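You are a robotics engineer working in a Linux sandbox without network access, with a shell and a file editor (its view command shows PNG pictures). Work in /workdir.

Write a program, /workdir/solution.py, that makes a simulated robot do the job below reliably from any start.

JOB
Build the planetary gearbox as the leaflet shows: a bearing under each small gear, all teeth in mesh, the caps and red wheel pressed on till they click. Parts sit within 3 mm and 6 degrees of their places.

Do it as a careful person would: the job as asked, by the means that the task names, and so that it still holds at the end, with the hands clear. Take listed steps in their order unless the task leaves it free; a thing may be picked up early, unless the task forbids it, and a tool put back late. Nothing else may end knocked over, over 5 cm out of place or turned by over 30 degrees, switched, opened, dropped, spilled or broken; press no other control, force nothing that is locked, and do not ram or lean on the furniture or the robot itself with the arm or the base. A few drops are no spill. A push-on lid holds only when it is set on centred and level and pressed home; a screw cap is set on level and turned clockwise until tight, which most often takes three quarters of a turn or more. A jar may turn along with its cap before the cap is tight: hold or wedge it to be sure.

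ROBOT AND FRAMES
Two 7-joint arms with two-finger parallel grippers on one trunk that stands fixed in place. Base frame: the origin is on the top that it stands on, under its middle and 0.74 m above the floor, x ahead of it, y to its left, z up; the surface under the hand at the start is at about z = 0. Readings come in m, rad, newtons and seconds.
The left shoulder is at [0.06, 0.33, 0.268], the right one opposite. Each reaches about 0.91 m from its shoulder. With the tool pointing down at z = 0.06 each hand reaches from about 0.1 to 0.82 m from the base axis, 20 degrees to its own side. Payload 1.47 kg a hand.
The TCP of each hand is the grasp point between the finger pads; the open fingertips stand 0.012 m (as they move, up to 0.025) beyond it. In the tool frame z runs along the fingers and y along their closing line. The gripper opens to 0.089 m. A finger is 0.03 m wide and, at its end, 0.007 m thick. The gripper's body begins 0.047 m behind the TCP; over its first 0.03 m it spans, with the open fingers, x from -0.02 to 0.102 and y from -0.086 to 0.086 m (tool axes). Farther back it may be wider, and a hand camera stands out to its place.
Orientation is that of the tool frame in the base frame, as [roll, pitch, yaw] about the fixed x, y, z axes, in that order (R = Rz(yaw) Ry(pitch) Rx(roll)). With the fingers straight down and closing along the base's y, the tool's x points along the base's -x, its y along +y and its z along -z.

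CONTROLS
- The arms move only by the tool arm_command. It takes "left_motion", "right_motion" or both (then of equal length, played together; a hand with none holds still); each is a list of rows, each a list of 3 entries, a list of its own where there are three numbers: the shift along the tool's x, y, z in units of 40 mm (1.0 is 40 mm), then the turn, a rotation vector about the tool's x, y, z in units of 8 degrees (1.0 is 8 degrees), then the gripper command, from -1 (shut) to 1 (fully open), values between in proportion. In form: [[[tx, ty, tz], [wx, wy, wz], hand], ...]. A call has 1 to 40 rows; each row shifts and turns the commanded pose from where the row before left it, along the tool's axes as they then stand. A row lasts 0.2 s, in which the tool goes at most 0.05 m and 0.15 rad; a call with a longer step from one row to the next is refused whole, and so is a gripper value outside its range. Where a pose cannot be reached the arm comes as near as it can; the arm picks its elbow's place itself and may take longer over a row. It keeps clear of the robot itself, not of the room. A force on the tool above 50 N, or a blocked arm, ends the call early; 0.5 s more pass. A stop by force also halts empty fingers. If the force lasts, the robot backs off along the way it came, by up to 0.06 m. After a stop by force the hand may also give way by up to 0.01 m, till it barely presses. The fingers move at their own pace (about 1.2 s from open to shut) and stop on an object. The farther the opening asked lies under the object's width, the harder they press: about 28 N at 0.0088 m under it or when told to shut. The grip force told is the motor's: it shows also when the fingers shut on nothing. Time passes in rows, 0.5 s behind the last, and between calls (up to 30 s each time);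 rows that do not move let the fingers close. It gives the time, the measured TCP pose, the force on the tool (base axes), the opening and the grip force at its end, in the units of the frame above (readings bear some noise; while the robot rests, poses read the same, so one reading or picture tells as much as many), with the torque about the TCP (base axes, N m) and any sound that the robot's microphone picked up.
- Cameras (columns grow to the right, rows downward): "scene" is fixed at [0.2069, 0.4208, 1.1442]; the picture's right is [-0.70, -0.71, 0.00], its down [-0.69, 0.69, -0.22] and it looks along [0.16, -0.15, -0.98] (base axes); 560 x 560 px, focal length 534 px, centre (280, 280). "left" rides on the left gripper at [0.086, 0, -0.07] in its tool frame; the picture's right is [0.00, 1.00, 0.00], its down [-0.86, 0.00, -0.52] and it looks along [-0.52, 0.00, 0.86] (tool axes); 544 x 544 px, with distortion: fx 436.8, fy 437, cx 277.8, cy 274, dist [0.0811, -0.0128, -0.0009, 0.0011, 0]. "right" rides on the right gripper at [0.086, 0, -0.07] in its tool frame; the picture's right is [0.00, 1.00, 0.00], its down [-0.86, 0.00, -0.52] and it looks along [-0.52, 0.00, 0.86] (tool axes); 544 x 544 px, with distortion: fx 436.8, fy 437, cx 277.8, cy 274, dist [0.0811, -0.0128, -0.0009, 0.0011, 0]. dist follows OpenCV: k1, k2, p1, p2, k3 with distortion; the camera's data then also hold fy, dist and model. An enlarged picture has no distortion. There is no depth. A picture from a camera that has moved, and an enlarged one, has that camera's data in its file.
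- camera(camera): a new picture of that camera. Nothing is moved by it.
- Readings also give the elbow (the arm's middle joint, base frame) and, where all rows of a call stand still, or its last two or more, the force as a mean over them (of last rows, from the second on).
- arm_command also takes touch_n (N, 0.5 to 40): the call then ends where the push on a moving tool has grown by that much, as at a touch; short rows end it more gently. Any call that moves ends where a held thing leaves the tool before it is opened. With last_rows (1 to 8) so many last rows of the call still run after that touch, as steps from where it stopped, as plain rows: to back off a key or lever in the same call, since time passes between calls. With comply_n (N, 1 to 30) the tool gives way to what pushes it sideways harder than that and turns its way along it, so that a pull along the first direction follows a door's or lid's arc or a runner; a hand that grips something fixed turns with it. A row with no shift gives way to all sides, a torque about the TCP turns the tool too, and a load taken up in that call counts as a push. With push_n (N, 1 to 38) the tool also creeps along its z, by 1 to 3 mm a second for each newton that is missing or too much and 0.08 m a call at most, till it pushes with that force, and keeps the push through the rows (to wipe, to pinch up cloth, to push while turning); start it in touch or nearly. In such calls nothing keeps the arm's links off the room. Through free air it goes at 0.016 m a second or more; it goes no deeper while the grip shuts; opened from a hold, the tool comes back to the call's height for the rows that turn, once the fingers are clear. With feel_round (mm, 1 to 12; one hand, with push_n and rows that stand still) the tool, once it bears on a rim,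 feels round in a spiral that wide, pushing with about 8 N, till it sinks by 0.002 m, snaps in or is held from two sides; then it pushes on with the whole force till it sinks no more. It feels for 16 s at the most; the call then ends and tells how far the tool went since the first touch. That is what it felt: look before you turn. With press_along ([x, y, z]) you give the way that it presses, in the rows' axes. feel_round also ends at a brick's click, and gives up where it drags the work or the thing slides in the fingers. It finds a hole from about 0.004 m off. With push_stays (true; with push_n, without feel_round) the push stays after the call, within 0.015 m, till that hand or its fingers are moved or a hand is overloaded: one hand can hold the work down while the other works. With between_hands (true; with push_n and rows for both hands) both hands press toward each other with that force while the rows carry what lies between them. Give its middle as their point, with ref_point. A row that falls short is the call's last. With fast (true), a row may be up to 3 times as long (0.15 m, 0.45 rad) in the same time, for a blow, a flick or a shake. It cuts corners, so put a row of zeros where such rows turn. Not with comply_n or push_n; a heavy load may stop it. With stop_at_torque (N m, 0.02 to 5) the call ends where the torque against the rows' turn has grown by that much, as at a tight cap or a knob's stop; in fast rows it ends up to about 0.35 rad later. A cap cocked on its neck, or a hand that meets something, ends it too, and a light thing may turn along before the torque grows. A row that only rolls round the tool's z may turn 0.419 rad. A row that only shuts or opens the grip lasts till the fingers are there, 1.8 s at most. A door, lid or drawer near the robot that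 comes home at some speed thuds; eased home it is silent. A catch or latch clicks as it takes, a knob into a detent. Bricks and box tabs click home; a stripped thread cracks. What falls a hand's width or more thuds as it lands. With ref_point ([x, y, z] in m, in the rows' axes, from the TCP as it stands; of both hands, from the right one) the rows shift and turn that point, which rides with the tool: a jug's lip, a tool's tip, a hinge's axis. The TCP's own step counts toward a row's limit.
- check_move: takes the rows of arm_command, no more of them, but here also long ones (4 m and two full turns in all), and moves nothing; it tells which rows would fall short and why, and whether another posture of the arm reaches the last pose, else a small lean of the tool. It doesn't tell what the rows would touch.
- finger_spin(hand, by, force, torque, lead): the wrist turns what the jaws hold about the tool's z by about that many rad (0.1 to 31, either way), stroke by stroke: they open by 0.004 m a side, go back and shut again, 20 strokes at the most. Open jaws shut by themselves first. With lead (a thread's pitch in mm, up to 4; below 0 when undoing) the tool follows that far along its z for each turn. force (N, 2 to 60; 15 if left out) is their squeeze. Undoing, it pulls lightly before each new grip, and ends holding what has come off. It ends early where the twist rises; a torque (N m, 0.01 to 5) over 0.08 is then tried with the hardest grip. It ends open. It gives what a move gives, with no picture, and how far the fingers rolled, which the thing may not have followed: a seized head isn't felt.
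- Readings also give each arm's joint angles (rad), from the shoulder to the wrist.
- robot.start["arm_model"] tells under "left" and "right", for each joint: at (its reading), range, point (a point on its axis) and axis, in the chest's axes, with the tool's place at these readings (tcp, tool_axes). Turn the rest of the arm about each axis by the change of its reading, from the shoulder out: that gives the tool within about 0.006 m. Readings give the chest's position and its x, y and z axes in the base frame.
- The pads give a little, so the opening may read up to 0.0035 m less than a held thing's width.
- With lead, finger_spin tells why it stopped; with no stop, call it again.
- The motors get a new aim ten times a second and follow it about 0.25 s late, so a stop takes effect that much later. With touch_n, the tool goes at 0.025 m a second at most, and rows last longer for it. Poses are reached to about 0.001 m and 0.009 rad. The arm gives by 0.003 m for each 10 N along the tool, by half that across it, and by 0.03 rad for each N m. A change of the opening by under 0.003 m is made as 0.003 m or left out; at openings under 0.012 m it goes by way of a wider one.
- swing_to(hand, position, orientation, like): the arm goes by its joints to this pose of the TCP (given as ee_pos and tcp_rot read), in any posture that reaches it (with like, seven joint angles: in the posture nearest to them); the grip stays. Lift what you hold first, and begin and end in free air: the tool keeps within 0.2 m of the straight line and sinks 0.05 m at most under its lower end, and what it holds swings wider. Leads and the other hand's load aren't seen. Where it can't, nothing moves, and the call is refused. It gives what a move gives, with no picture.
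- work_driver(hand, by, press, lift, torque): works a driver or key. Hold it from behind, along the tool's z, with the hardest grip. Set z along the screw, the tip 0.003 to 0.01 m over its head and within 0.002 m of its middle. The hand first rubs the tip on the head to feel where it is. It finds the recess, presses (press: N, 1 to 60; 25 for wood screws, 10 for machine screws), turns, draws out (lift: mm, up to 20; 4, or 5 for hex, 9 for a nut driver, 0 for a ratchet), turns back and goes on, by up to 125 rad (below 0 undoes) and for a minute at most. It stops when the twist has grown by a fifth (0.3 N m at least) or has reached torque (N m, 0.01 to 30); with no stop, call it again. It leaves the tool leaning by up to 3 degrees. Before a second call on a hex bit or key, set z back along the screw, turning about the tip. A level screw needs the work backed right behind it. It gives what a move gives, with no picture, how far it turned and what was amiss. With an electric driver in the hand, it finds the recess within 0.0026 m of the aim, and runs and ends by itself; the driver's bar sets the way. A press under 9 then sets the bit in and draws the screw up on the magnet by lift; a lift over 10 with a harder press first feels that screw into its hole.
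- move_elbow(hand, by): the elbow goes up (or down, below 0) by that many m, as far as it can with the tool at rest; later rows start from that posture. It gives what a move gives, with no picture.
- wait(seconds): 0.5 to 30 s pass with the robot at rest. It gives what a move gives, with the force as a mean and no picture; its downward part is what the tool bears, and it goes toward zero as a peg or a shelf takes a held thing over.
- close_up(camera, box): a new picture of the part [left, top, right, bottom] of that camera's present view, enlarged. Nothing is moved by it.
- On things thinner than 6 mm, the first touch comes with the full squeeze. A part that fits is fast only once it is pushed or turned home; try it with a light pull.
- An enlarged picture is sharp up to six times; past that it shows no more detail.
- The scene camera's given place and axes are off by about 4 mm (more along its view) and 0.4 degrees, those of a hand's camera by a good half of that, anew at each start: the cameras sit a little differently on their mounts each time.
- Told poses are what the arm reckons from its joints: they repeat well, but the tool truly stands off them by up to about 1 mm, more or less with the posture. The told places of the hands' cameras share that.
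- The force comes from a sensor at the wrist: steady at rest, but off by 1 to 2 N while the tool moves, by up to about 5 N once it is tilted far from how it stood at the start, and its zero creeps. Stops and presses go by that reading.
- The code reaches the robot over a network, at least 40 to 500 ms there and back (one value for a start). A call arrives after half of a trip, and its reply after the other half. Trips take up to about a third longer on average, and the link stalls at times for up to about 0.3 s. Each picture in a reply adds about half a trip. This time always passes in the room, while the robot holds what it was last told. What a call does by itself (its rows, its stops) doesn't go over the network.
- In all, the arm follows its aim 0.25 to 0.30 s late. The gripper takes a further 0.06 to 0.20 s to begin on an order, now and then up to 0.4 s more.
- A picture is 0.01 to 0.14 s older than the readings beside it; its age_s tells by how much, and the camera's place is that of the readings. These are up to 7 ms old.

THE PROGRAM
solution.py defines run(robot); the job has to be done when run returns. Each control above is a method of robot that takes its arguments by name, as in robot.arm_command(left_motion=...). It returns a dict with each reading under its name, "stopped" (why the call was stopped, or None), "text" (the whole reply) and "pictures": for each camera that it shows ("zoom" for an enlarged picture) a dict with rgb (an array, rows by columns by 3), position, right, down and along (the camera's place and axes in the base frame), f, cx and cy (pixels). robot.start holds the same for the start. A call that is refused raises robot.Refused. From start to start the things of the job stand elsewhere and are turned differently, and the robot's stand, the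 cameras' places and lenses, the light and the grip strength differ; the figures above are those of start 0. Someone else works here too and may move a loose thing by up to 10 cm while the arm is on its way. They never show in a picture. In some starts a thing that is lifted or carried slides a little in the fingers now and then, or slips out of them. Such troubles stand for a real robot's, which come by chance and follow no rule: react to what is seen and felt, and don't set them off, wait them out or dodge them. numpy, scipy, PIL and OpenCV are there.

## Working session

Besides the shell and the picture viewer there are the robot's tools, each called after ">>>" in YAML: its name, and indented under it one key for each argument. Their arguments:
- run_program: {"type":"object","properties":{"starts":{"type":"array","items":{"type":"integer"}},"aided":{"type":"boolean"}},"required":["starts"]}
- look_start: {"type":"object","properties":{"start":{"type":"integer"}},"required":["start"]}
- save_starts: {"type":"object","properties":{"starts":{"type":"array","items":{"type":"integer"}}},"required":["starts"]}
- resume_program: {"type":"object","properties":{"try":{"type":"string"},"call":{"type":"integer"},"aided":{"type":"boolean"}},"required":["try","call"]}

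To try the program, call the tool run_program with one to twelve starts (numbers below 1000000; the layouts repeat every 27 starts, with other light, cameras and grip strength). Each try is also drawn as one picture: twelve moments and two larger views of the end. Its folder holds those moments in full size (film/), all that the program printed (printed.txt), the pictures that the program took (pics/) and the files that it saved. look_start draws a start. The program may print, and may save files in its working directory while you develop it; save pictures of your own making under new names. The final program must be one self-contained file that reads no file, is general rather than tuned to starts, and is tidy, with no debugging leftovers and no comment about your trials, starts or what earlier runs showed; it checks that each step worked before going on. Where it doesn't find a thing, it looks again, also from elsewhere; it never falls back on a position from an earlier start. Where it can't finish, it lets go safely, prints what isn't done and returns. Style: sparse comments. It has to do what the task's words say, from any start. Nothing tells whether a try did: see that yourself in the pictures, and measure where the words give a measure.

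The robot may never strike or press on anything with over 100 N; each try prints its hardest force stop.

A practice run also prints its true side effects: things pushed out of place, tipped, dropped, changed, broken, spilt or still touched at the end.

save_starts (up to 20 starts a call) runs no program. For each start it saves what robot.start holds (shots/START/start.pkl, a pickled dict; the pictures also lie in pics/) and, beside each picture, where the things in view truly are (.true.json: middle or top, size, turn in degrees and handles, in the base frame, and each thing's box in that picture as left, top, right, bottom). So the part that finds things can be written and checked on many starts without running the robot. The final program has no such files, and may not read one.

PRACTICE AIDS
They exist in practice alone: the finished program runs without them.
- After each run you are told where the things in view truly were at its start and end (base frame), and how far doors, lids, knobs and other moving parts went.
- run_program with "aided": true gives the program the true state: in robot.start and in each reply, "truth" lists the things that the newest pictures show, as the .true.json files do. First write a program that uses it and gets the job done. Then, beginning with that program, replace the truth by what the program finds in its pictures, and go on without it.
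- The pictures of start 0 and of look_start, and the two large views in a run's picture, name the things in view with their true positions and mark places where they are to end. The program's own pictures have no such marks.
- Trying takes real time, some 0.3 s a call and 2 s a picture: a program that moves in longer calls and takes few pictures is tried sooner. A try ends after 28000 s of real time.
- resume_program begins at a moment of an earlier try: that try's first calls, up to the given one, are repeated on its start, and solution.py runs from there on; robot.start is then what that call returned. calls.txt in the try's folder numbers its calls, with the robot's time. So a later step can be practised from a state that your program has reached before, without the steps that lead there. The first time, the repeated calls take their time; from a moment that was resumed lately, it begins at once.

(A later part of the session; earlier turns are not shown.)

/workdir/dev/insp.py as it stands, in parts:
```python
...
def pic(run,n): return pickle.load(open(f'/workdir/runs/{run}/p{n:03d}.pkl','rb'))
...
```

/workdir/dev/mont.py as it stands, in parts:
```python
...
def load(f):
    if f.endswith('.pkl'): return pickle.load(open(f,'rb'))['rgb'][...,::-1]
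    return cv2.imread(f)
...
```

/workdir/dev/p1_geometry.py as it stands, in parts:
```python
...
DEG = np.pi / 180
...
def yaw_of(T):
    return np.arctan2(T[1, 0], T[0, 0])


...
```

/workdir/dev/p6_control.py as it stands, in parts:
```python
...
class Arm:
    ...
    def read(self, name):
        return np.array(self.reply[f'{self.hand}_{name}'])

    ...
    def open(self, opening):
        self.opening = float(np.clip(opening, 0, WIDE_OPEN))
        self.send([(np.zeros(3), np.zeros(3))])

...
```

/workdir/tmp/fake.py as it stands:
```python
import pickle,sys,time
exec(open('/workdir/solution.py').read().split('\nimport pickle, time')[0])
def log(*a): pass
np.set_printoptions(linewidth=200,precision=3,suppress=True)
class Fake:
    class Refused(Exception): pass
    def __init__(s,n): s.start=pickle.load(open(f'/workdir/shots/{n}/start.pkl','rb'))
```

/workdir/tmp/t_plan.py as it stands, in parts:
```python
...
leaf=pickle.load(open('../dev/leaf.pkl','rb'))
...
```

>>> run_program:
  starts: [54,55,56,59,60,62,65,66,50,35,42,28]
  aided: true

```text
start 54: the program ran to its end; ended at 963 s after 526 calls; force stops 0; side effects: none; picture: runs/014_start54/film.png
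truly, at the start (base frame, m): gearbox base middle [0.341, 0.208, 0.03], turned 139.0 degrees; ball bearing middle [0.598, 0.351, 0.016], turned -103.0 degrees; ball bearing middle [0.589, 0.312, 0.016], turned -103.0 degrees; ball bearing middle [0.58, 0.273, 0.016], turned -103.0 degrees; ball bearing middle [0.572, 0.234, 0.016], turned -103.0 degrees; sun gear middle [0.556, 0.444, 0.025], turned -54.0 degrees; planet gear middle [0.812, 0.462, 0.013], turned -166.0 degrees; planet gear middle [0.734, 0.298, 0.013], turned -172.0 degrees; planet gear middle [0.584, 0.506, 0.013], turned -40.0 degrees; ring gear middle [0.375, 0.464, 0.008], turned 51.0 degrees; spacer middle [0.16, 0.136, 0.015], turned 133.0 degrees; spacer middle [0.327, -0.065, 0.015], turned 97.0 degrees; spacer middle [0.225, -0.088, 0.015], turned 154.0 degrees; cover frame middle [0.243, 0.062, 0.014], turned -131.0 degrees; locking cap middle [0.199, 0.291, 0.008], turned -155.0 degrees; locking cap middle [0.091, 0.057, 0.008], turned 145.0 degrees
truly, at the end (base frame, m): gearbox base middle [0.342, 0.207, 0.03], turned 138.0 degrees; sun gear middle [0.343, 0.207, 0.039], turned -102.0 degrees; planet gear middle [0.332, 0.241, 0.027], turned 123.0 degrees; planet gear middle [0.378, 0.2, 0.027], turned 153.0 degrees; planet gear middle [0.319, 0.18, 0.027], turned 4.0 degrees; ring gear middle [0.343, 0.207, 0.02], turned -32.0 degrees; spacer middle [0.347, 0.123, 0.027], turned 152.0 degrees; spacer middle [0.427, 0.212, 0.027], turned -50.0 degrees; spacer middle [0.257, 0.203, 0.027], turned 98.0 degrees; spacer middle [0.338, 0.292, 0.027], turned 140.0 degrees; cover frame middle [0.343, 0.208, 0.045], turned -132.0 degrees; locking cap middle [0.427, 0.212, 0.058],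 turned 162.0 degrees; locking cap middle [0.347, 0.123, 0.058], turned 146.0 degrees; locking cap middle [0.257, 0.203, 0.058], turned 5.0 degrees; locking cap middle [0.337, 0.292, 0.058], turned 123.0 degrees; drive wheel middle [0.343, 0.207, 0.061], turned -135.0 degrees
102 the sun is no longer there
457 the cap does not go in
465 the cap does not go in
The gearbox is built.

start 55: the program ran to its end; ended at 1130 s after 567 calls; force stops 4, the hardest at 104 N; side effects: none; picture: runs/014_start55/film.png
truly, at the start (base frame, m): gearbox base middle [0.258, 0.246, 0.03], turned -83.0 degrees; ball bearing middle [0.467, 0.418, 0.016], turned -101.0 degrees; ball bearing middle [0.459, 0.378, 0.016], turned -101.0 degrees; ball bearing middle [0.452, 0.339, 0.016], turned -101.0 degrees; ball bearing middle [0.444, 0.3, 0.016], turned -101.0 degrees; sun gear middle [0.359, 0.39, 0.025], turned 102.0 degrees; planet gear middle [0.396, 0.578, 0.013], turned 18.0 degrees; planet gear middle [0.157, 0.563, 0.013], turned -92.0 degrees; planet gear middle [0.105, 0.649, 0.013], turned -141.0 degrees; ring gear middle [0.2, 0.435, 0.008], turned -108.0 degrees; spacer middle [0.376, 0.193, 0.015], turned 125.0 degrees; spacer middle [0.398, 0.064, 0.015], turned 74.0 degrees; spacer middle [0.366, 0.115, 0.015], turned 13.0 degrees; cover frame middle [0.224, 0.052, 0.014], turned -79.0 degrees; locking cap middle [0.358, -0.089, 0.008], turned -65.0 degrees; locking cap middle [0.457, 0.065, 0.008], turned 50.0 degrees
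truly, at the end (base frame, m): gearbox base middle [0.259, 0.248, 0.03], turned -82.0 degrees; sun gear middle [0.259, 0.247, 0.039], turned 67.0 degrees; planet gear middle [0.237, 0.276, 0.027], turned -158.0 degrees; planet gear middle [0.295, 0.252, 0.027], turned -157.0 degrees; planet gear middle [0.245, 0.215, 0.027], turned 22.0 degrees; ring gear middle [0.259, 0.248, 0.02], turned -123.0 degrees; spacer middle [0.327, 0.196, 0.027], turned 119.0 degrees; spacer middle [0.207, 0.181, 0.027], turned 116.0 degrees; spacer middle [0.191, 0.299, 0.027], turned 4.0 degrees; spacer middle [0.311, 0.315, 0.027], turned 95.0 degrees; cover frame middle [0.259, 0.248, 0.045], turned -82.0 degrees; locking cap middle [0.31, 0.315, 0.058], turned -42.0 degrees; locking cap middle [0.191, 0.299, 0.058], turned 134.0 degrees; locking cap middle [0.207, 0.18, 0.058], turned 129.0 degrees; locking cap middle [0.326, 0.196, 0.058], turned 113.0 degrees; drive wheel middle [0.259, 0.247, 0.061], turned -124.0 degrees
115 the bearing has slipped out
185 the planet is not between the fingers
189 the planet is no longer there
The gearbox is built.

start 56: the program ran to its end; ended at 1023 s after 530 calls; force stops 0; side effects: none; picture: runs/014_start56/film.png
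truly, at the start (base frame, m): gearbox base middle [0.204, 0.034, 0.03], turned 6.0 degrees; ball bearing middle [0.41, 0.234, 0.016], turned -74.0 degrees; ball bearing middle [0.42, 0.196, 0.016], turned -74.0 degrees; ball bearing middle [0.431, 0.157, 0.016], turned -74.0 degrees; ball bearing middle [0.442, 0.119, 0.016], turned -74.0 degrees; sun gear middle [0.475, 0.293, 0.025], turned 94.0 degrees; planet gear middle [0.07, 0.228, 0.013], turned -144.0 degrees; planet gear middle [0.147, 0.265, 0.013], turned -53.0 degrees; planet gear middle [0.142, 0.177, 0.013], turned 162.0 degrees; ring gear middle [0.275, 0.229, 0.008], turned -88.0 degrees; spacer middle [0.099, -0.183, 0.015], turned -28.0 degrees; spacer middle [0.261, -0.346, 0.015], turned -168.0 degrees; spacer middle [0.425, -0.146, 0.015], turned -47.0 degrees; spacer middle [0.347, -0.334, 0.015], turned -76.0 degrees; cover frame middle [0.278, -0.15, 0.014], turned -93.0 degrees; locking cap middle [0.224, -0.305, 0.008], turned -179.0 degrees
truly, at the end (base frame, m): gearbox base middle [0.205, 0.034, 0.03], turned 5.0 degrees; sun gear middle [0.205, 0.034, 0.039], turned 5.0 degrees; planet gear middle [0.238, 0.019, 0.027], turned -99.0 degrees; planet gear middle [0.176, 0.014, 0.027], turned -8.0 degrees; planet gear middle [0.202, 0.07, 0.027], turned -160.0 degrees; ring gear middle [0.206, 0.034, 0.02], turned -134.0 degrees; spacer middle [0.27, -0.019, 0.027], turned -106.0 degrees; spacer middle [0.151, -0.031, 0.027], turned 74.0 degrees; spacer middle [0.259, 0.1, 0.027], turned -16.0 degrees; cover frame middle [0.205, 0.035, 0.045], turned -85.0 degrees; locking cap middle [0.151, -0.031, 0.058], turned -85.0 degrees; locking cap middle [0.259, 0.1, 0.058], turned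 128.0 degrees; locking cap middle [0.14, 0.088, 0.058], turned -85.0 degrees; locking cap middle [0.27, -0.02, 0.058], turned -14.0 degrees; drive wheel middle [0.205, 0.034, 0.061], turned -154.0 degrees; bearing holder middle [0.425, 0.177, 0.009], turned -74.0 degrees
The gearbox is built.

start 59: the program crashed; ended at 953 s after 506 calls; force stops 0; side effects: gb cap0 is still touched; picture: runs/014_start59/film.png
truly, at the start (base frame, m): gearbox base middle [0.159, 0.106, 0.03], turned -98.0 degrees; ball bearing middle [0.38, 0.263, 0.016], turned -76.0 degrees; ball bearing middle [0.39, 0.224, 0.016], turned -76.0 degrees; ball bearing middle [0.4, 0.186, 0.016], turned -76.0 degrees; ball bearing middle [0.41, 0.147, 0.016], turned -76.0 degrees; planet gear middle [0.394, 0.524, 0.013], turned -148.0 degrees; planet gear middle [0.225, 0.427, 0.013], turned -8.0 degrees; planet gear middle [0.371, 0.361, 0.013], turned -56.0 degrees; ring gear middle [0.249, 0.286, 0.008], turned -168.0 degrees; spacer middle [0.36, -0.318, 0.015], turned 72.0 degrees; spacer middle [0.338, -0.237, 0.015], turned 102.0 degrees; spacer middle [0.373, -0.401, 0.015], turned 17.0 degrees; spacer middle [0.496, -0.262, 0.015], turned 61.0 degrees; cover frame middle [0.146, -0.129, 0.009], turned 77.0 degrees; locking cap middle [0.178, -0.303, 0.008], turned -74.0 degrees; locking cap middle [0.497, -0.191, 0.008], turned 97.0 degrees
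truly, at the end (base frame, m): gearbox base middle [0.159, 0.106, 0.03], turned -98.0 degrees; sun gear middle [0.159, 0.105, 0.039], turned 52.0 degrees; planet gear middle [0.137, 0.077, 0.027], turned -143.0 degrees; planet gear middle [0.145, 0.139, 0.027], turned -54.0 degrees; planet gear middle [0.194, 0.101, 0.027], turned -82.0 degrees; ring gear middle [0.159, 0.105, 0.02], turned -118.0 degrees; spacer middle [0.108, 0.173, 0.027], turned 15.0 degrees; spacer middle [0.21, 0.038, 0.027], turned 105.0 degrees; spacer middle [0.091, 0.054, 0.027], turned 99.0 degrees; cover frame middle [0.159, 0.105, 0.045], turned -8.0 degrees; locking cap middle [0.092, 0.055, 0.259], turned 161.0 degrees; locking cap middle [0.108, 0.173, 0.058], turned -166.0 degrees; locking cap middle [0.21, 0.038, 0.058], turned 163.0 degrees; drive wheel middle [0.296, 0.145, 0.009], turned 140.0 degrees; cover rest middle [0.28, -0.09, 0.005], turned -90.0 degrees; bearing holder middle [0.394, 0.205, 0.009], turned -76.0 degrees
  s = (x.conj() * x).real
solution.py:1052: RuntimeWarning: overflow encountered in matmul
  thing.pose = change @ thing.pose
solution.py:44: RuntimeWarning: invalid value encountered in matmul
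  return np.asarray(points) @ T[:3, :3].T + T[:3, 3]
solution.py:39: RuntimeWarning: invalid value encountered in matmul
  U[:3, 3] = -T[:3, 3] @ T[:3, :3]
solution.py:1050: RuntimeWarning: invalid value encountered in matmul
  change = T @ inverse(self.base.pose)
Traceback (most recent call last):
  File "solution.py", line 2019, in run
    _run(_Spy(robot))
    ~~~~^^^^^^^^^^^^^
  File "solution.py", line 1955, in run
    do_step(table, step)
    ~~~~~~~^^^^^^^^^^^^^
  File "solution.py", line 1899, in do_step
    placed = insert(table, arm, step, misses - 1)
  File "solution.py", line 1791, in insert
    tool = shifted(line_up(table, arm, step), .7 * MM * (misses > 1) * heading(2.4 * misses))
                   ~~~~~~~^^^^^^^^^^^^^^^^^^
  File "solution.py", line 1769, in line_up
    view = locate_base(table, arm)
  File "solution.py", line 1401, in locate_base
    seek_base(table, arm)
    ~~~~~~~~~^^^^^^^^^^^^
  File "solution.py", line 1413, in seek_base
    fits.append(fit_base(table, arm, view, .028, .6, 4 * MM))
                ~~~~~~~~^^^^^^^^^^^^^^^^^^^^^^^^^^^^^^^^^^^^
  File "solution.py", line 1391, in fit_base
    return fit.solve((reach, reach, 0), yaws(turn, 10 * step), step, 4)
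           ~~~~~~~~~^^^^^^^^^^^^^^^^^^^^^^^^^^^^^^^^^^^^^^^^^^^^^^^^^^^
  File "solution.py", line 671, in solve
    starts = self.search(grid(*(span(r, step) for r in reach)), turns, step, keep)
  File "solution.py", line 619, in search
    tones = self.view.tones(blur)
  File "solution.py", line 537, in tones
    return cv2.GaussianBlur(np.sqrt(self.rgb.astype(np.float32) + 4), (0, 0), blur)
           ~~~~~~~~~~~~~~~~^^^^^^^^^^^^^^^^^^^^^^^^^^^^^^^^^^^^^^^^^^^^^^^^^^^^^^^^
cv2.error: OpenCV(4.12.0) /io/opencv/modules/imgproc/src/smooth.dispatch.cpp:293: error: (-215:Assertion failed) ksize.width > 0 && ksize.width % 2 == 1 && ksize.height > 0 && ksize.height % 2 == 1 in function 'createGaussianKernels'

start 60: the program ran to its end; ended at 1099 s after 589 calls; force stops 0; side effects: none; picture: runs/014_start60/film.png
truly, at the start (base frame, m): gearbox base middle [0.272, 0.265, 0.03], turned -87.0 degrees; ball bearing middle [0.408, 0.549, 0.016], turned -90.0 degrees; ball bearing middle [0.407, 0.509, 0.016], turned -90.0 degrees; ball bearing middle [0.407, 0.469, 0.016], turned -90.0 degrees; ball bearing middle [0.407, 0.429, 0.016], turned -90.0 degrees; planet gear middle [0.13, 0.162, 0.013], turned -121.0 degrees; planet gear middle [0.289, 0.591, 0.013], turned 167.0 degrees; planet gear middle [0.108, 0.548, 0.013], turned 43.0 degrees; ring gear middle [0.28, 0.471, 0.008], turned -96.0 degrees; spacer middle [0.068, -0.123, 0.015], turned 65.0 degrees; spacer middle [0.021, 0.172, 0.015], turned 112.0 degrees; spacer middle [0.401, 0.21, 0.015], turned -125.0 degrees; spacer middle [0.533, 0.05, 0.015], turned -80.0 degrees; cover frame middle [0.246, 0.031, 0.011], turned 100.0 degrees; locking cap middle [0.401, 0.01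, 0.008], turned -119.0 degrees; locking cap middle [0.396, 0.073, 0.008], turned -31.0 degrees
truly, at the end (base frame, m): gearbox base middle [0.274, 0.266, 0.03], turned -87.0 degrees; sun gear middle [0.274, 0.266, 0.039], turned -88.0 degrees; planet gear middle [0.255, 0.296, 0.027], turned -73.0 degrees; planet gear middle [0.257, 0.234, 0.027], turned -161.0 degrees; planet gear middle [0.31, 0.267, 0.027], turned -43.0 degrees; ring gear middle [0.275, 0.266, 0.02], turned 33.0 degrees; spacer middle [0.337, 0.208, 0.027], turned -99.0 degrees; spacer middle [0.211, 0.323, 0.027], turned -141.0 degrees; spacer middle [0.217, 0.203, 0.027], turned 104.0 degrees; cover frame middle [0.274, 0.266, 0.045], turned 93.0 degrees; locking cap middle [0.211, 0.323, 0.058], turned -84.0 degrees; locking cap middle [0.336, 0.208, 0.058], turned 18.0 degrees; locking cap middle [0.331, 0.328, 0.058], turned 133.0 degrees; locking cap middle [0.216, 0.203, 0.058], turned 39.0 degrees; drive wheel middle [0.274, 0.266, 0.061], turned -69.0 degrees; leaflet middle [0.544, 0.349, 0.133], turned -90.0 degrees
318 the planet is not between the fingers
322 the planet is no longer there
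The gearbox is built.

start 62: the program ran to its end; ended at 1364 s after 609 calls; force stops 0; side effects: none; picture: runs/014_start62/film.png
truly, at the start (base frame, m): gearbox base middle [0.565, 0.111, 0.03], turned 10.0 degrees; ball bearing middle [0.727, -0.144, 0.016], turned 176.0 degrees; ball bearing middle [0.687, -0.141, 0.016], turned 176.0 degrees; ball bearing middle [0.647, -0.138, 0.016], turned 176.0 degrees; ball bearing middle [0.607, -0.135, 0.016], turned 176.0 degrees; sun gear middle [0.746, -0.06, 0.025], turned 49.0 degrees; planet gear middle [0.76, 0.203, 0.013], turned 98.0 degrees; planet gear middle [0.647, 0.24, 0.013], turned 151.0 degrees; planet gear middle [0.873, -0.262, 0.013], turned -18.0 degrees; ring gear middle [0.771, 0.055, 0.008], turned 178.0 degrees; spacer middle [0.15, -0.16, 0.015], turned 116.0 degrees; spacer middle [0.43, 0.104, 0.015], turned -71.0 degrees; spacer middle [0.393, 0.165, 0.015], turned -39.0 degrees; spacer middle [0.33, -0.097, 0.015], turned -93.0 degrees; cover frame middle [0.323, 0.008, 0.014], turned 171.0 degrees; locking cap middle [0.359, -0.133, 0.008], turned -88.0 degrees
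truly, at the end (base frame, m): gearbox base middle [0.565, 0.11, 0.03], turned 10.0 degrees; ball bearing middle [0.599, 0.098, 0.018], turned 80.0 degrees; sun gear middle [0.565, 0.11, 0.039], turned 70.0 degrees; planet gear middle [0.559, 0.146, 0.027], turned 25.0 degrees; planet gear middle [0.537, 0.087, 0.027], turned 174.0 degrees; planet gear middle [0.873, -0.262, 0.013], turned -18.0 degrees; ring gear middle [0.771, 0.055, 0.008], turned 178.0 degrees; spacer middle [0.15, -0.16, 0.015], turned 116.0 degrees; spacer middle [0.43, 0.104, 0.015], turned -71.0 degrees; spacer middle [0.393, 0.165, 0.015], turned -39.0 degrees; spacer middle [0.33, -0.097, 0.015], turned -93.0 degrees; cover frame middle [0.323, 0.008, 0.014], turned 171.0 degrees; locking cap middle [0.359, -0.133, 0.008], turned -88.0 degrees; locking cap middle [0.216, 0.204, 0.008], turned -13.0 degrees; locking cap middle [0.414, -0.113, 0.008], turned -140.0 degrees; locking cap middle [0.454, -0.021, 0.008], turned 119.0 degrees
77 the bearing does not go in
160 the planet is not between the fingers
164 the planet is no longer there
Stopped, as there is no way to bring the planet to its place. Not done: planet, ring, spacer, spacer, spacer, spacer, cover, cap, cap, cap, cap, wheel

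start 65: the program ran to its end; ended at 932 s after 486 calls; force stops 0; side effects: none; picture: runs/014_start65/film.png
truly, at the start (base frame, m): gearbox base middle [0.327, 0.341, 0.03], turned 130.0 degrees; ball bearing middle [0.598, 0.328, 0.016], turned -131.0 degrees; ball bearing middle [0.572, 0.297, 0.016], turned -131.0 degrees; ball bearing middle [0.546, 0.267, 0.016], turned -131.0 degrees; ball bearing middle [0.52, 0.237, 0.016], turned -131.0 degrees; sun gear middle [0.374, 0.505, 0.025], turned 120.0 degrees; planet gear middle [0.531, 0.626, 0.013], turned 129.0 degrees; planet gear middle [0.402, 0.181, 0.013], turned 119.0 degrees; planet gear middle [0.644, 0.36, 0.013], turned 47.0 degrees; ring gear middle [0.495, 0.425, 0.008], turned -127.0 degrees; spacer middle [0.181, 0.0, 0.015], turned -8.0 degrees; spacer middle [0.259, -0.025, 0.015], turned 145.0 degrees; spacer middle [0.4, 0.081, 0.015], turned -78.0 degrees; cover frame middle [0.224, 0.177, 0.013], turned -129.0 degrees; locking cap middle [0.074, -0.101, 0.008], turned -168.0 degrees; locking cap middle [0.248, -0.076, 0.008], turned -94.0 degrees
truly, at the end (base frame, m): gearbox base middle [0.326, 0.339, 0.03], turned 130.0 degrees; sun gear middle [0.327, 0.339, 0.039], turned 69.0 degrees; planet gear middle [0.32, 0.375, 0.027], turned 177.0 degrees; planet gear middle [0.299, 0.316, 0.027], turned 176.0 degrees; planet gear middle [0.36, 0.327, 0.027], turned 26.0 degrees; ring gear middle [0.327, 0.339, 0.02], turned 161.0 degrees; spacer middle [0.411, 0.332, 0.027], turned 48.0 degrees; spacer middle [0.319, 0.255, 0.027], turned 108.0 degrees; spacer middle [0.242, 0.347, 0.027], turned 153.0 degrees; spacer middle [0.334, 0.423, 0.027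], turned -71.0 degrees; cover frame middle [0.327, 0.339, 0.045], turned -50.0 degrees; locking cap middle [0.411, 0.332, 0.058], turned -128.0 degrees; locking cap middle [0.333, 0.424, 0.058], turned -75.0 degrees; locking cap middle [0.242, 0.347, 0.058], turned -26.0 degrees; locking cap middle [0.319, 0.255, 0.058], turned -113.0 degrees; drive wheel middle [0.327, 0.339, 0.061], turned -159.0 degrees
117 the bearing does not go in
123 the bearing does not go in
129 the bearing does not go in
The gearbox is built.

start 66: the program ran to its end; ended at 863 s after 459 calls; force stops 0; side effects: none; picture: runs/014_start66/film.png
truly, at the start (base frame, m): gearbox base middle [0.322, 0.178, 0.03], turned -135.0 degrees; ball bearing middle [0.536, 0.198, 0.016], turned -143.0 degrees; ball bearing middle [0.504, 0.175, 0.016], turned -143.0 degrees; ball bearing middle [0.472, 0.151, 0.016], turned -143.0 degrees; ball bearing middle [0.44, 0.127, 0.016], turned -143.0 degrees; sun gear middle [0.577, 0.416, 0.025], turned 88.0 degrees; planet gear middle [0.486, 0.522, 0.013], turned 162.0 degrees; planet gear middle [0.24, 0.301, 0.013], turned -1.0 degrees; planet gear middle [0.557, 0.286, 0.013], turned -45.0 degrees; ring gear middle [0.413, 0.373, 0.008], turned -163.0 degrees; spacer middle [0.12, 0.211, 0.015], turned 27.0 degrees; spacer middle [0.359, 0.016, 0.015], turned -13.0 degrees; spacer middle [0.117, -0.062, 0.015], turned -71.0 degrees; spacer middle [-0.059, 0.094, 0.015], turned 31.0 degrees; cover frame middle [0.145, 0.093, 0.013], turned 49.0 degrees; locking cap middle [0.191, -0.153, 0.008], turned -53.0 degrees
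truly, at the end (base frame, m): gearbox base middle [0.323, 0.179, 0.03], turned -135.0 degrees; sun gear middle [0.323, 0.179, 0.039], turned 44.0 degrees; planet gear middle [0.288, 0.17, 0.027], turned 123.0 degrees; planet gear middle [0.332, 0.214, 0.027], turned 31.0 degrees; planet gear middle [0.349, 0.153, 0.027], turned -87.0 degrees; ring gear middle [0.324, 0.179, 0.02], turned -174.0 degrees; spacer middle [0.238, 0.179, 0.027], turned 67.0 degrees; spacer middle [0.323, 0.094, 0.027], turned -55.0 degrees; spacer middle [0.408, 0.179, 0.027], turned -58.0 degrees; spacer middle [0.323, 0.264, 0.027], turned 155.0 degrees; cover frame middle [0.323, 0.179, 0.045], turned 45.0 degrees; locking cap middle [0.323, 0.264, 0.058], turned -39.0 degrees; locking cap middle [0.238, 0.179, 0.058], turned -7.0 degrees; locking cap middle [0.407, 0.179, 0.058], turned 14.0 degrees; locking cap middle [0.322, 0.094, 0.058], turned 8.0 degrees; drive wheel middle [0.323, 0.179, 0.061], turned -124.0 degrees
216 the spacer is not between the fingers
220 the spacer is no longer there
The gearbox is built.

start 50: the program ran to its end; ended at 1146 s after 507 calls; force stops 0; side effects: none; picture: runs/014_start50/film.png
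truly, at the start (base frame, m): gearbox base middle [0.382, 0.099, 0.03], turned 11.0 degrees; ball bearing middle [0.522, -0.151, 0.016], turned 141.0 degrees; ball bearing middle [0.491, -0.126, 0.016], turned 141.0 degrees; ball bearing middle [0.459, -0.101, 0.016], turned 141.0 degrees; ball bearing middle [0.428, -0.076, 0.016], turned 141.0 degrees; sun gear middle [0.598, -0.097, 0.025], turned -152.0 degrees; planet gear middle [0.596, 0.284, 0.013], turned -36.0 degrees; planet gear middle [0.739, 0.095, 0.013], turned -124.0 degrees; planet gear middle [0.707, -0.074, 0.013], turned -80.0 degrees; ring gear middle [0.561, 0.065, 0.008], turned 99.0 degrees; spacer middle [0.067, -0.137, 0.015], turned 11.0 degrees; spacer middle [0.064, 0.228, 0.015], turned -49.0 degrees; spacer middle [0.054, -0.206, 0.015], turned 103.0 degrees; spacer middle [-0.038, 0.092, 0.015], turned 38.0 degrees; cover frame middle [0.197, 0.013, 0.014], turned -177.0 degrees; locking cap middle [0.186, -0.097, 0.008], turned -149.0 degrees
truly, at the end (base frame, m): gearbox base middle [0.383, 0.099, 0.03], turned 11.0 degrees; sun gear middle [0.384, 0.099, 0.039], turned -138.0 degrees; planet gear middle [0.377, 0.134, 0.027], turned 57.0 degrees; planet gear middle [0.417, 0.087, 0.027], turned -125.0 degrees; planet gear middle [0.356, 0.075, 0.027], turned -65.0 degrees; ring gear middle [0.383, 0.099, 0.02], turned 131.0 degrees; spacer middle [0.431, 0.169, 0.027], turned 27.0 degrees; spacer middle [0.454, 0.052, 0.027], turned -128.0 degrees; spacer middle [0.312, 0.146, 0.027], turned 103.0 degrees; spacer middle [0.336, 0.028, 0.027], turned -24.0 degrees; cover frame middle [0.383, 0.099, 0.045], turned -79.0 degrees; locking cap middle [0.313, 0.146, 0.058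], turned -109.0 degrees; locking cap middle [0.08, 0.015, 0.008], turned 115.0 degrees; locking cap middle [0.43, 0.17, 0.058], turned 159.0 degrees; locking cap middle [0.336, 0.028, 0.058], turned 33.0 degrees; drive wheel middle [-0.058, -0.122, 0.009], turned 149.0 degrees
461 there is no way to bring the cap to its place
463 there is no way to bring the cap to its place
465 there is no way to bring the cap to its place
Stopped, as there is no way to bring the cap to its place. Not done: cap, wheel

start 35: the program ran to its end; ended at 932 s after 474 calls; force stops 0; side effects: none; picture: runs/014_start35/film.png
truly, at the start (base frame, m): gearbox base middle [0.565, 0.111, 0.03], turned 10.0 degrees; ball bearing middle [0.727, -0.144, 0.016], turned 176.0 degrees; ball bearing middle [0.687, -0.141, 0.016], turned 176.0 degrees; ball bearing middle [0.647, -0.138, 0.016], turned 176.0 degrees; ball bearing middle [0.607, -0.135, 0.016], turned 176.0 degrees; sun gear middle [0.746, -0.06, 0.025], turned 49.0 degrees; planet gear middle [0.76, 0.203, 0.013], turned 98.0 degrees; planet gear middle [0.647, 0.24, 0.013], turned 151.0 degrees; planet gear middle [0.873, -0.262, 0.013], turned -18.0 degrees; ring gear middle [0.771, 0.055, 0.008], turned 178.0 degrees; spacer middle [0.15, -0.16, 0.015], turned 116.0 degrees; spacer middle [0.43, 0.104, 0.015], turned -71.0 degrees; spacer middle [0.393, 0.165, 0.015], turned -39.0 degrees; spacer middle [0.33, -0.097, 0.015], turned -93.0 degrees; cover frame middle [0.323, 0.008, 0.014], turned 171.0 degrees; locking cap middle [0.359, -0.133, 0.008], turned -88.0 degrees
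truly, at the end (base frame, m): gearbox base middle [0.566, 0.11, 0.03], turned 9.0 degrees; sun gear middle [0.566, 0.11, 0.039], turned 70.0 degrees; planet gear middle [0.538, 0.087, 0.027], turned 144.0 degrees; planet gear middle [0.56, 0.145, 0.027], turned 84.0 degrees; planet gear middle [0.6, 0.098, 0.027], turned -37.0 degrees; ring gear middle [0.566, 0.11, 0.02], turned -81.0 degrees; spacer middle [0.615, 0.179, 0.027], turned 14.0 degrees; spacer middle [0.497, 0.16, 0.027], turned -45.0 degrees; spacer middle [0.516, 0.041, 0.027], turned 23.0 degrees; cover frame middle [0.566, 0.11, 0.045], turned -171.0 degrees; locking cap middle [0.516, 0.041, 0.058], turned -79.0 degrees; locking cap middle [0.635, 0.061, 0.058], turned 54.0 degrees; locking cap middle [0.497, 0.16, 0.058], turned -115.0 degrees; locking cap middle [0.615, 0.179, 0.058], turned 53.0 degrees; drive wheel middle [0.566, 0.11, 0.061], turned 141.0 degrees; leaflet middle [0.549, -0.311, 0.133], turned -175.0 degrees
121 the sun has slipped out
364 the cap does not go in
The gearbox is built.

start 42: the program ran to its end; ended at 793 s after 426 calls; force stops 0; side effects: none; picture: runs/014_start42/film.png
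truly, at the start (base frame, m): gearbox base middle [0.357, -0.23, 0.03], turned 37.0 degrees; ball bearing middle [0.304, 0.088, 0.016], turned -29.0 degrees; ball bearing middle [0.339, 0.069, 0.016], turned -29.0 degrees; ball bearing middle [0.374, 0.05, 0.016], turned -29.0 degrees; ball bearing middle [0.409, 0.03, 0.016], turned -29.0 degrees; sun gear middle [0.105, -0.012, 0.025], turned 39.0 degrees; planet gear middle [0.197, 0.132, 0.013], turned -106.0 degrees; planet gear middle [0.284, -0.034, 0.013], turned 60.0 degrees; planet gear middle [0.166, 0.063, 0.013], turned 38.0 degrees; ring gear middle [0.207, -0.125, 0.008], turned -44.0 degrees; spacer middle [0.512, -0.545, 0.015], turned -136.0 degrees; spacer middle [0.645, -0.48, 0.015], turned 85.0 degrees; spacer middle [0.762, -0.255, 0.015], turned 73.0 degrees; spacer middle [0.51, -0.178, 0.015], turned 123.0 degrees; cover frame middle [0.528, -0.322, 0.011], turned -49.0 degrees; locking cap middle [0.597, -0.405, 0.008], turned -47.0 degrees
truly, at the end (base frame, m): gearbox base middle [0.357, -0.23, 0.03], turned 37.0 degrees; sun gear middle [0.357, -0.23, 0.039], turned -143.0 degrees; planet gear middle [0.344, -0.263, 0.027], turned 173.0 degrees; planet gear middle [0.336, -0.202, 0.027], turned 52.0 degrees; planet gear middle [0.393, -0.226, 0.027], turned 53.0 degrees; ring gear middle [0.358, -0.231, 0.02], turned -3.0 degrees; spacer middle [0.273, -0.219, 0.027], turned -115.0 degrees; spacer middle [0.346, -0.314, 0.027], turned -177.0 degrees; spacer middle [0.441, -0.241, 0.027], turned -119.0 degrees; spacer middle [0.368, -0.147, 0.027], turned -110.0 degrees; cover frame middle [0.358, -0.23, 0.045], turned -53.0 degrees; locking cap middle [0.273, -0.219, 0.058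], turned -25.0 degrees; locking cap middle [0.368, -0.146, 0.058], turned 120.0 degrees; locking cap middle [0.441, -0.242, 0.058], turned 180.0 degrees; locking cap middle [0.346, -0.314, 0.058], turned 124.0 degrees; drive wheel middle [0.357, -0.23, 0.061], turned -72.0 degrees
The gearbox is built.

start 28: the program ran to its end; ended at 939 s after 490 calls; force stops 4, the hardest at 172 N; side effects: none; picture: runs/014_start28/film.png
truly, at the start (base frame, m): gearbox base middle [0.258, 0.246, 0.03], turned -83.0 degrees; ball bearing middle [0.467, 0.418, 0.016], turned -101.0 degrees; ball bearing middle [0.459, 0.378, 0.016], turned -101.0 degrees; ball bearing middle [0.452, 0.339, 0.016], turned -101.0 degrees; ball bearing middle [0.444, 0.3, 0.016], turned -101.0 degrees; sun gear middle [0.359, 0.39, 0.025], turned 102.0 degrees; planet gear middle [0.396, 0.578, 0.013], turned 18.0 degrees; planet gear middle [0.157, 0.563, 0.013], turned -92.0 degrees; planet gear middle [0.105, 0.649, 0.013], turned -141.0 degrees; ring gear middle [0.2, 0.435, 0.008], turned -108.0 degrees; spacer middle [0.376, 0.193, 0.015], turned 125.0 degrees; spacer middle [0.094, -0.01, 0.015], turned 64.0 degrees; spacer middle [0.398, 0.064, 0.015], turned 74.0 degrees; spacer middle [0.366, 0.115, 0.015], turned 13.0 degrees; cover frame middle [0.224, 0.052, 0.014], turned -79.0 degrees; locking cap middle [0.457, 0.065, 0.008], turned 50.0 degrees
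truly, at the end (base frame, m): gearbox base middle [0.26, 0.245, 0.03], turned -82.0 degrees; sun gear middle [0.26, 0.245, 0.039], turned 69.0 degrees; planet gear middle [0.238, 0.273, 0.027], turned 83.0 degrees; planet gear middle [0.296, 0.25, 0.027], turned -157.0 degrees; planet gear middle [0.247, 0.212, 0.027], turned 23.0 degrees; ring gear middle [0.26, 0.245, 0.02], turned 108.0 degrees; spacer middle [0.328, 0.194, 0.027], turned 119.0 degrees; spacer middle [0.209, 0.177, 0.027], turned -63.0 degrees; spacer middle [0.192, 0.296, 0.027], turned 5.0 degrees; spacer middle [0.311, 0.313, 0.027], turned -84.0 degrees; cover frame middle [0.261, 0.245, 0.045], turned 8.0 degrees; locking cap middle [0.311, 0.313, 0.058], turned 33.0 degrees; locking cap middle [0.192, 0.296, 0.058], turned 123.0 degrees; locking cap middle [0.209, 0.177, 0.058], turned 156.0 degrees; locking cap middle [0.328, 0.194, 0.058], turned -157.0 degrees; drive wheel middle [0.26, 0.245, 0.061], turned -131.0 degrees
405 the cap does not go in
The gearbox is built.
```

```bash
cd /workdir; for s in 55 28; do echo == $s; grep -n -B3 -A3 "STOP\|REFUSED" runs/014_start$s/log.txt | cut -c1-330 | head -70; done; grep -c REFUSED runs/014*/log.txt
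```

```text
== 55
31-[98 207s p32] plan left [451.52,339.65,15.40] True pitch 0.00 lean 0.00
32-[102 211s p34] measured bearing [451.26,339.41,15.50] yaw -0.00 lean 0.04 n 1 q 0.94
33-[105 218s p34] closed 22.10 [0.43,0.59,-0.26] [-0.40,0.10,0.50]
34:[108 224s p34] STOP swing_to stopped (left hand): the held thing left the tool; the commanded pose is now the measured one
35-[108 224s p34] travel: the left arm was stopped on its way
36-[115 243s p34] TROUBLE the bearing has slipped out
37-[115 243s p34] LOST bearing [435.30,210.60,120.20]
--
142-[338 661s p96] seated [-0.62,-0.04,0.42] [-0.04,0.21,-0.00] q 0.91
143-[338 661s p96] ---- spacer 0
144-[338 661s p96] plan left [96.48,-7.56,14.50] True pitch 38.00 lean 0.00
145:[342 676s p96] STOP swing_to stopped (right hand): the force on the tool passed its limit at 77 N (the readings are from after the stop); the commanded pose is now the measured one
146:[343 677s p96] STOP swing_to stopped (right hand): the force on the tool passed its limit at 66 N (the readings are from after the stop); the commanded pose is now the measured one
147-[348 685s p98] measured spacer [93.32,-9.68,14.73] yaw -0.00 lean 0.06 n 1 q 0.98
148-[348 685s p98] TROUBLE there is no room to take the spacer
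149-[348 685s p98] ---- spacer 1
--
240-[532 1060s p140] pressed [-0.09,0.99,-0.24] snap
241-[533 1062s p140] ---- wheel 0
242-[533 1062s p140] plan left [175.22,-162.08,9.00] False pitch 0.00 lean 0.00
243:[538 1073s p140] STOP swing_to stopped (right hand): the force on the tool passed its limit at 104 N (the readings are from after the stop); the commanded pose is now the measured one
244:[539 1074s p140] STOP swing_to stopped (right hand): the force on the tool passed its limit at 54 N (the readings are from after the stop); the commanded pose is now the measured one
245-[548 1090s p142] measured wheel [174.10,-163.25,9.05] yaw 7.38 lean 0.07 n 1 q 0.99
246-[551 1099s p142] closed 33.10 [0.01,-0.23,0.43] [-0.20,0.20,0.70]
247-[555 1106s p143] base [0.84,-0.16,-0.06] [0.23,0.12,-0.45] z 0.01 q 0.87
== 28
134-[315 602s p93] seated [-0.28,0.15,0.71] [-0.02,0.18,-0.00] q 0.90
135-[315 602s p93] ---- spacer 0
136-[315 602s p93] plan left [94.34,-11.74,14.50] True pitch 45.00 lean 0.00
137:[319 617s p93] STOP swing_to stopped (right hand): the force on the tool passed its limit at 172 N (the readings are from after the stop); the commanded pose is now the measured one
138:[320 618s p93] STOP swing_to stopped (right hand): the force on the tool passed its limit at 68 N (the readings are from after the stop); the commanded pose is now the measured one
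139-[325 624s p95] measured spacer [93.98,-10.15,14.73] yaw -0.00 lean 0.01 n 1 q 1.02
140-[328 632s p95] closed 15.70 [-0.40,0.53,-0.52] [0.80,-0.60,-0.50]
141-[331 636s p96] in hand [0.14,0.40,-0.79] [0.05,-1.73,0.05] ray -0.64 q 0.85
--
211-[463 891s p128] pressed [0.79,-0.75,-0.74] snap
212-[464 893s p128] ---- wheel 0
213-[464 893s p128] plan left [174.57,-164.86,9.00] False pitch 0.00 lean 0.00
214:[466 896s p128] STOP swing_to stopped (right hand): the force on the tool passed its limit at 104 N (the readings are from after the stop); the commanded pose is now the measured one
215:[467 897s p128] STOP swing_to stopped (right hand): the force on the tool passed its limit at 51 N (the readings are from after the stop); the commanded pose is now the measured one
216-[472 903s p130] measured wheel [175.12,-163.66,8.99] yaw -15.27 lean 0.04 n 1 q 1.01
217-[475 910s p130] closed 33.70 [-0.21,0.36,-0.61] [0.00,0.00,0.50]
218-[478 916s p131] base [0.09,0.09,0.05] [0.26,0.25,0.72] z 0.01 q 0.91
runs/014_start28/log.txt:0
runs/014_start35/log.txt:0
runs/014_start42/log.txt:1
runs/014_start50/log.txt:0
runs/014_start54/log.txt:0
runs/014_start55/log.txt:0
runs/014_start56/log.txt:0
runs/014_start59/log.txt:0
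runs/014_start60/log.txt:0
runs/014_start62/log.txt:0
runs/014_start65/log.txt:0
runs/014_start66/log.txt:0
```

```bash
cd /workdir; ls runs/014_start28 | grep -v '^p[0-9]' ; sed -n '314,322p;463,470p' runs/014_start28/calls.txt | cut -c1-420; cat tmp/t_plan.py | head -50; cat tmp/t22.py; cat dev/insp.py
```

```text
calls.txt
film
film.png
log.txt
pics
printed.txt
solution.py
start.pkl
t405.pkl
314 602.5 s arm_command
315 602.7 s close_up
316 610.3 s arm_command
317 612.8 s swing_to
318 615.6 s swing_to
319 617.3 s swing_to
320 618.5 s swing_to
321 619.7 s swing_to
322 622.1 s swing_to
463 891.3 s arm_command
464 892.6 s arm_command
465 894.4 s arm_command
466 895.7 s swing_to
467 896.9 s swing_to
468 898.6 s swing_to
469 900.3 s swing_to
470 902.7 s swing_to
import os; os.chdir('/workdir/tmp')
exec(open('fake.py').read())
import json,glob
NAMES={'gearbox base':'base','ball bearing':'bearing','sun gear':'sun','planet gear':'planet','ring gear':'ring','spacer':'spacer','cover frame':'cover','locking cap':'cap','drive wheel':'wheel'}
leaf=pickle.load(open('../dev/leaf.pkl','rb'))
def world(s):
    r=Fake(s); T=Table.__new__(Table); T.arms=[Arm(r,h) for h in HANDS]; T.robot=r
    L=flat(leaf[s][0],leaf[s][1],0,leaf[s][2]); T.room=Room(L,{a.hand:a.chain for a in T.arms}); T.cells=apply(L,grid(*CELLS,[0]))
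    x=T.room.local(T.cells); T.bare=T.room.on_table(T.cells)&(x[:,0]>-.55)&(T.room.gap_to_leaflet(T.cells)>.01)
    for d in T.room.drums: T.bare&=apart(T.cells,d)>d[2]+.02
    tt={(t['name'],tuple(t['centre'])):t for f in glob.glob(f'/workdir/shots/{s}/pics/*.true.json') for t in json.load(open(f))['things'] if t['name'] in NAMES}
    th=[Thing(NAMES[t['name']],flat(*t['centre'][:2],max(0,t['centre'][2]-SHAPES[NAMES[t['name']]].height/2),t['yaw']*DEG)) for t in tt.values()]
    T.base=[t for t in th if t.kind=='base'][0]; T.loose=[t for t in th if t.kind!='base']; T.built=[]; T.barred=[]; T.random=np.random.default_rng(0)
    for t in th:
        if t.kind=='cover': T.bare&=apart(T.cells,t.middle)>.1
        if t.kind=='bearing': T.bare&=apart(T.cells,t.middle)>.03
    T.stations={a.hand:T.plan_stations(a) for a in T.arms}; T.shoulders={a.hand:T.plan_shoulders(a) for a in T.arms}
    return T
for s in map(int,sys.argv[1:]):
    T=world(s); out=[]; t0=time.time()
    for step in STEPS:
        kind=step.kind; place=inverse(T.base.pose)@seat_of(T,step); things=[t for t in T.loose if t.kind==kind]; w='?'
        if things:
            w=''
            try:
                for i in range(3):
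                    thing,arm,hold,tool,spot=plan(T,things,T.base.pose@place)
                    p=round(lean_of(tool@DOWN)/DEG); w+=arm.hand[0]+(str(p) if p else '')
                    if spot is None: break
                    thing.pose=spot
                T.loose.remove(thing)
            except Trouble as e: w+='FAIL'
        T.built.append(Thing(kind,T.base.pose@place))
        if kind in PRESSED: w+='+' if any(best_tool(T,a,pinch(.016*UP,0,p,0.),T.built[-1].pose,T.built[-1],0.) for p in PITCHES for a in T.arms) else 'NOPRESS'
        out.append(w)
    print(s,' '.join(out),round(time.time()-t0),flush=True)
import sys,os; os.chdir('/workdir/tmp'); args=sys.argv[1:]; sys.argv=sys.argv[:1]
exec(open('t_plan.py').read())
ims=[]
for s in map(int,args):
    T=world(s); im=np.full((500,560,3),255,np.uint8); P=lambda p:(int(280-p[1]*330),int(330-p[0]*330))
    for c,b in zip(T.cells,T.room.on_table(T.cells)):
        if b: cv2.circle(im,P(c),1,(200,200,200) if T.room.gap_to_leaflet(c)>0 else (0,0,0),-1)
    for y in span(.8,.02): cv2.circle(im,P(apply(T.room.leaflet,(.27-.12*abs(y),y,0))),2,(255,0,0),-1)
    for d in T.room.drums: cv2.circle(im,P(d),int(d[2]*330),(0,0,0))
    for t in T.things(): cv2.circle(im,P(t.middle),int(t.shape.radius*330),(0,0,255)); cv2.putText(im,t.kind[:2],P(t.middle),0,.35,(0,0,0))
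    ims.append(im)
cv2.imwrite('a.png',np.hstack(ims)[...,::-1])
import pickle,sys,time
exec(open('/workdir/solution.py').read().split("\nimport pickle, time")[0])
def log(*a): print(*a)
np.set_printoptions(linewidth=200,precision=2,suppress=True)
def pic(run,n): return pickle.load(open(f'/workdir/runs/{run}/p{n:03d}.pkl','rb'))
def overlay(v,form,T,screens=(),up=1):
    im=cv2.resize(v.rgb,None,fx=up,fy=up,interpolation=cv2.INTER_CUBIC)
    e=visible_edges(v,form,T,screens)
    for p in (v.project(apply(T,e[:,:3]))+.5)*up-.5: cv2.circle(im,tuple(np.rint(p*4).astype(int)),3,(0,255,0),-1,shift=2)
    return im
def show(ims,cols=3):
    ims=list(ims)
    while len(ims)%cols: ims.append(ims[0]*0)
    cv2.imwrite('/workdir/tmp/a.png',np.vstack([np.hstack(ims[i:i+cols]) for i in range(0,len(ims),cols)])[...,::-1])
def tool_of(p):
    l=p['last']; h=min(HANDS,key=lambda h:norm(np.array(l[h+'_ee_pos'])-p['position']))
    return pose(l[h+'_ee_pos'],Rotation.from_euler('xyz',l[h+'_tcp_rot']).as_rotvec()),l[h+'_finger_gap']
def fingers(p):
    T,g=tool_of(p); return [(T,finger_boxes(g))]
```

View /workdir/runs/014_start28/film.png

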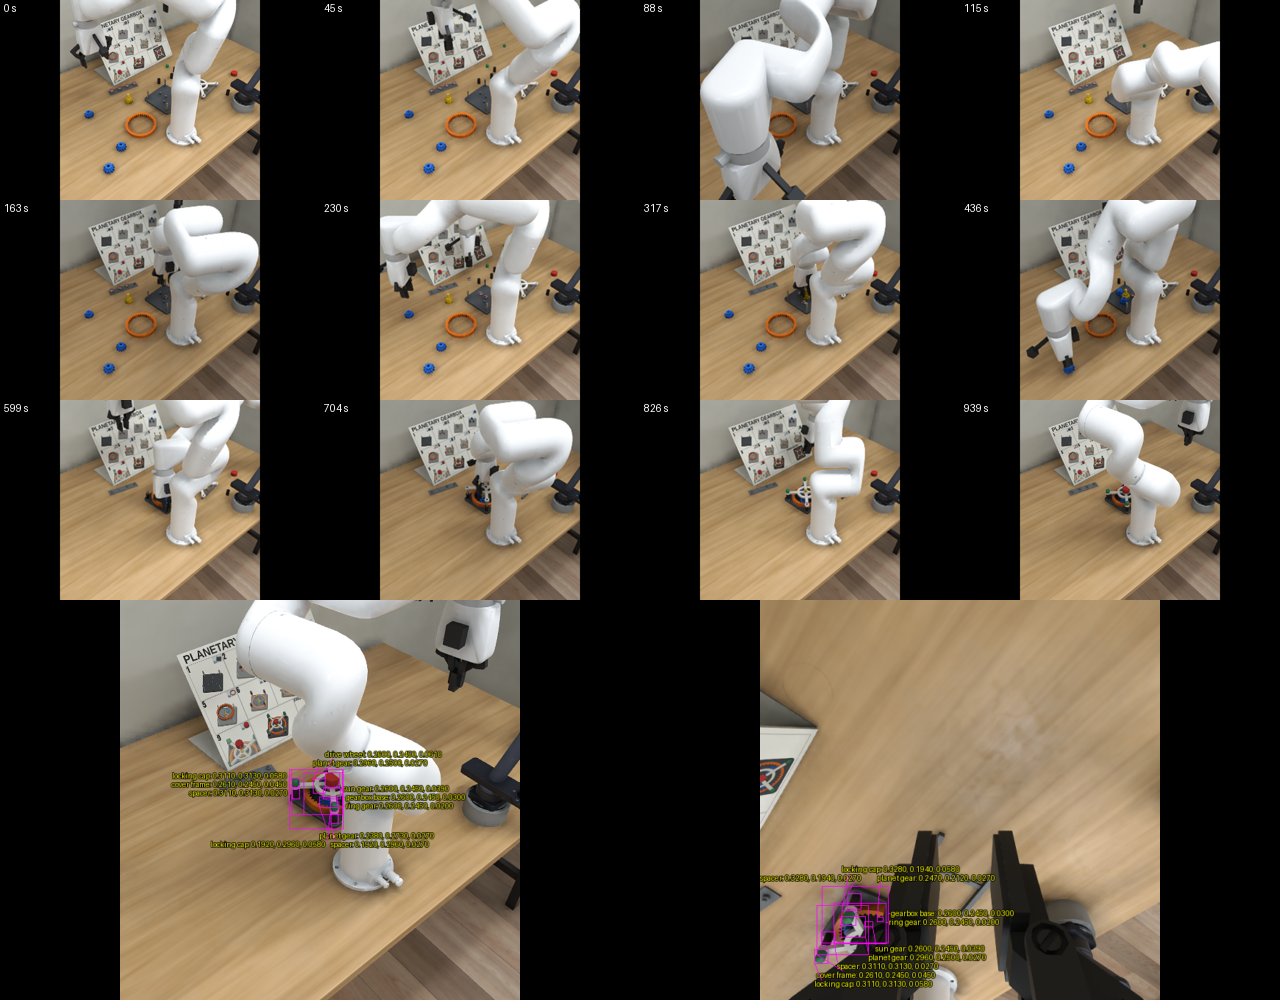

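```bash
cd /workdir; export OMP_NUM_THREADS=1 OPENBLAS_NUM_THREADS=1; cat > tmp/i2.py <<'E'
exec(open('/workdir/dev/insp.py').read())
for run,ns in (('014_start28',(93,94,128,129)),('014_start55',(96,97,140,141))):
    for n in ns:
        l=pic(run,n)['last']; print(run,n,np.array(l['right_joint angles']),np.array(l['right_ee_pos']),np.array(l['right_tcp_rot']),'L',np.array(l['left_ee_pos']))
t=pickle.load(open('/workdir/runs/014_start28/t405.pkl','rb')); print(t['leaflet'][:3,3],yaw_of(t['leaflet'])/DEG)
print(pickle.load(open('/workdir/dev/leaf.pkl','rb'))[1])
E
python tmp/i2.py; ls runs/014_start28/film; python tmp/t22.py 1
```

```text
014_start28 93 [1.26 0.67 0.03 1.43 0.28 1.03 1.54] [0.19 0.3  0.12] [ 3.14  0.26 -0.39] L [0.44 0.33 0.34]
014_start28 94 [-1.08  0.62  0.05  1.19 -0.03  1.33  1.22] [ 0.38 -0.88  0.23] [-3.14  0.   -2.25] L [ 0.1  -0.01  0.12]
014_start28 128 [-1.07  0.62  0.04  1.19 -0.02  1.33  1.22] [ 0.38 -0.88  0.23] [-3.14  0.   -2.25] L [0.21 0.18 0.14]
014_start28 129 [ 0.33 -0.33  0.02  2.04  0.01  1.44  1.2 ] [ 0.42 -0.2   0.35] [ 3.14  0.   -0.85] L [ 0.17 -0.17  0.12]
014_start55 96 [1.26 0.68 0.03 1.42 0.28 1.04 1.53] [0.19 0.3  0.12] [ 3.14  0.26 -0.39] L [0.44 0.33 0.34]
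014_start55 97 [-1.05  0.61  0.01  1.2  -0.    1.33  1.2 ] [ 0.38 -0.88  0.22] [-3.14  0.   -2.25] L [ 0.1  -0.01  0.12]
014_start55 140 [ 1.24  0.3   0.05  1.93 -0.02  0.91  0.12] [0.21 0.18 0.14] [3.14 0.   1.18] L [-0.54  0.55  0.22]
014_start55 141 [ 0.   -0.33 -0.    2.04 -0.    1.43 -0.  ] [ 0.44 -0.33  0.34] [3.14 0.   0.  ] L [ 0.18 -0.16  0.12]
[0.52 0.18 0.  ] 3.0
(np.float64(0.5138450377064359), np.float64(0.17830944807966728), np.float64(0.06981317007977318))
00_0s.png
01_45s.png
02_88s.png
03_115s.png
04_163s.png
05_230s.png
06_317s.png
07_436s.png
08_599s.png
09_704s.png
10_826s.png
11_939s.png
```

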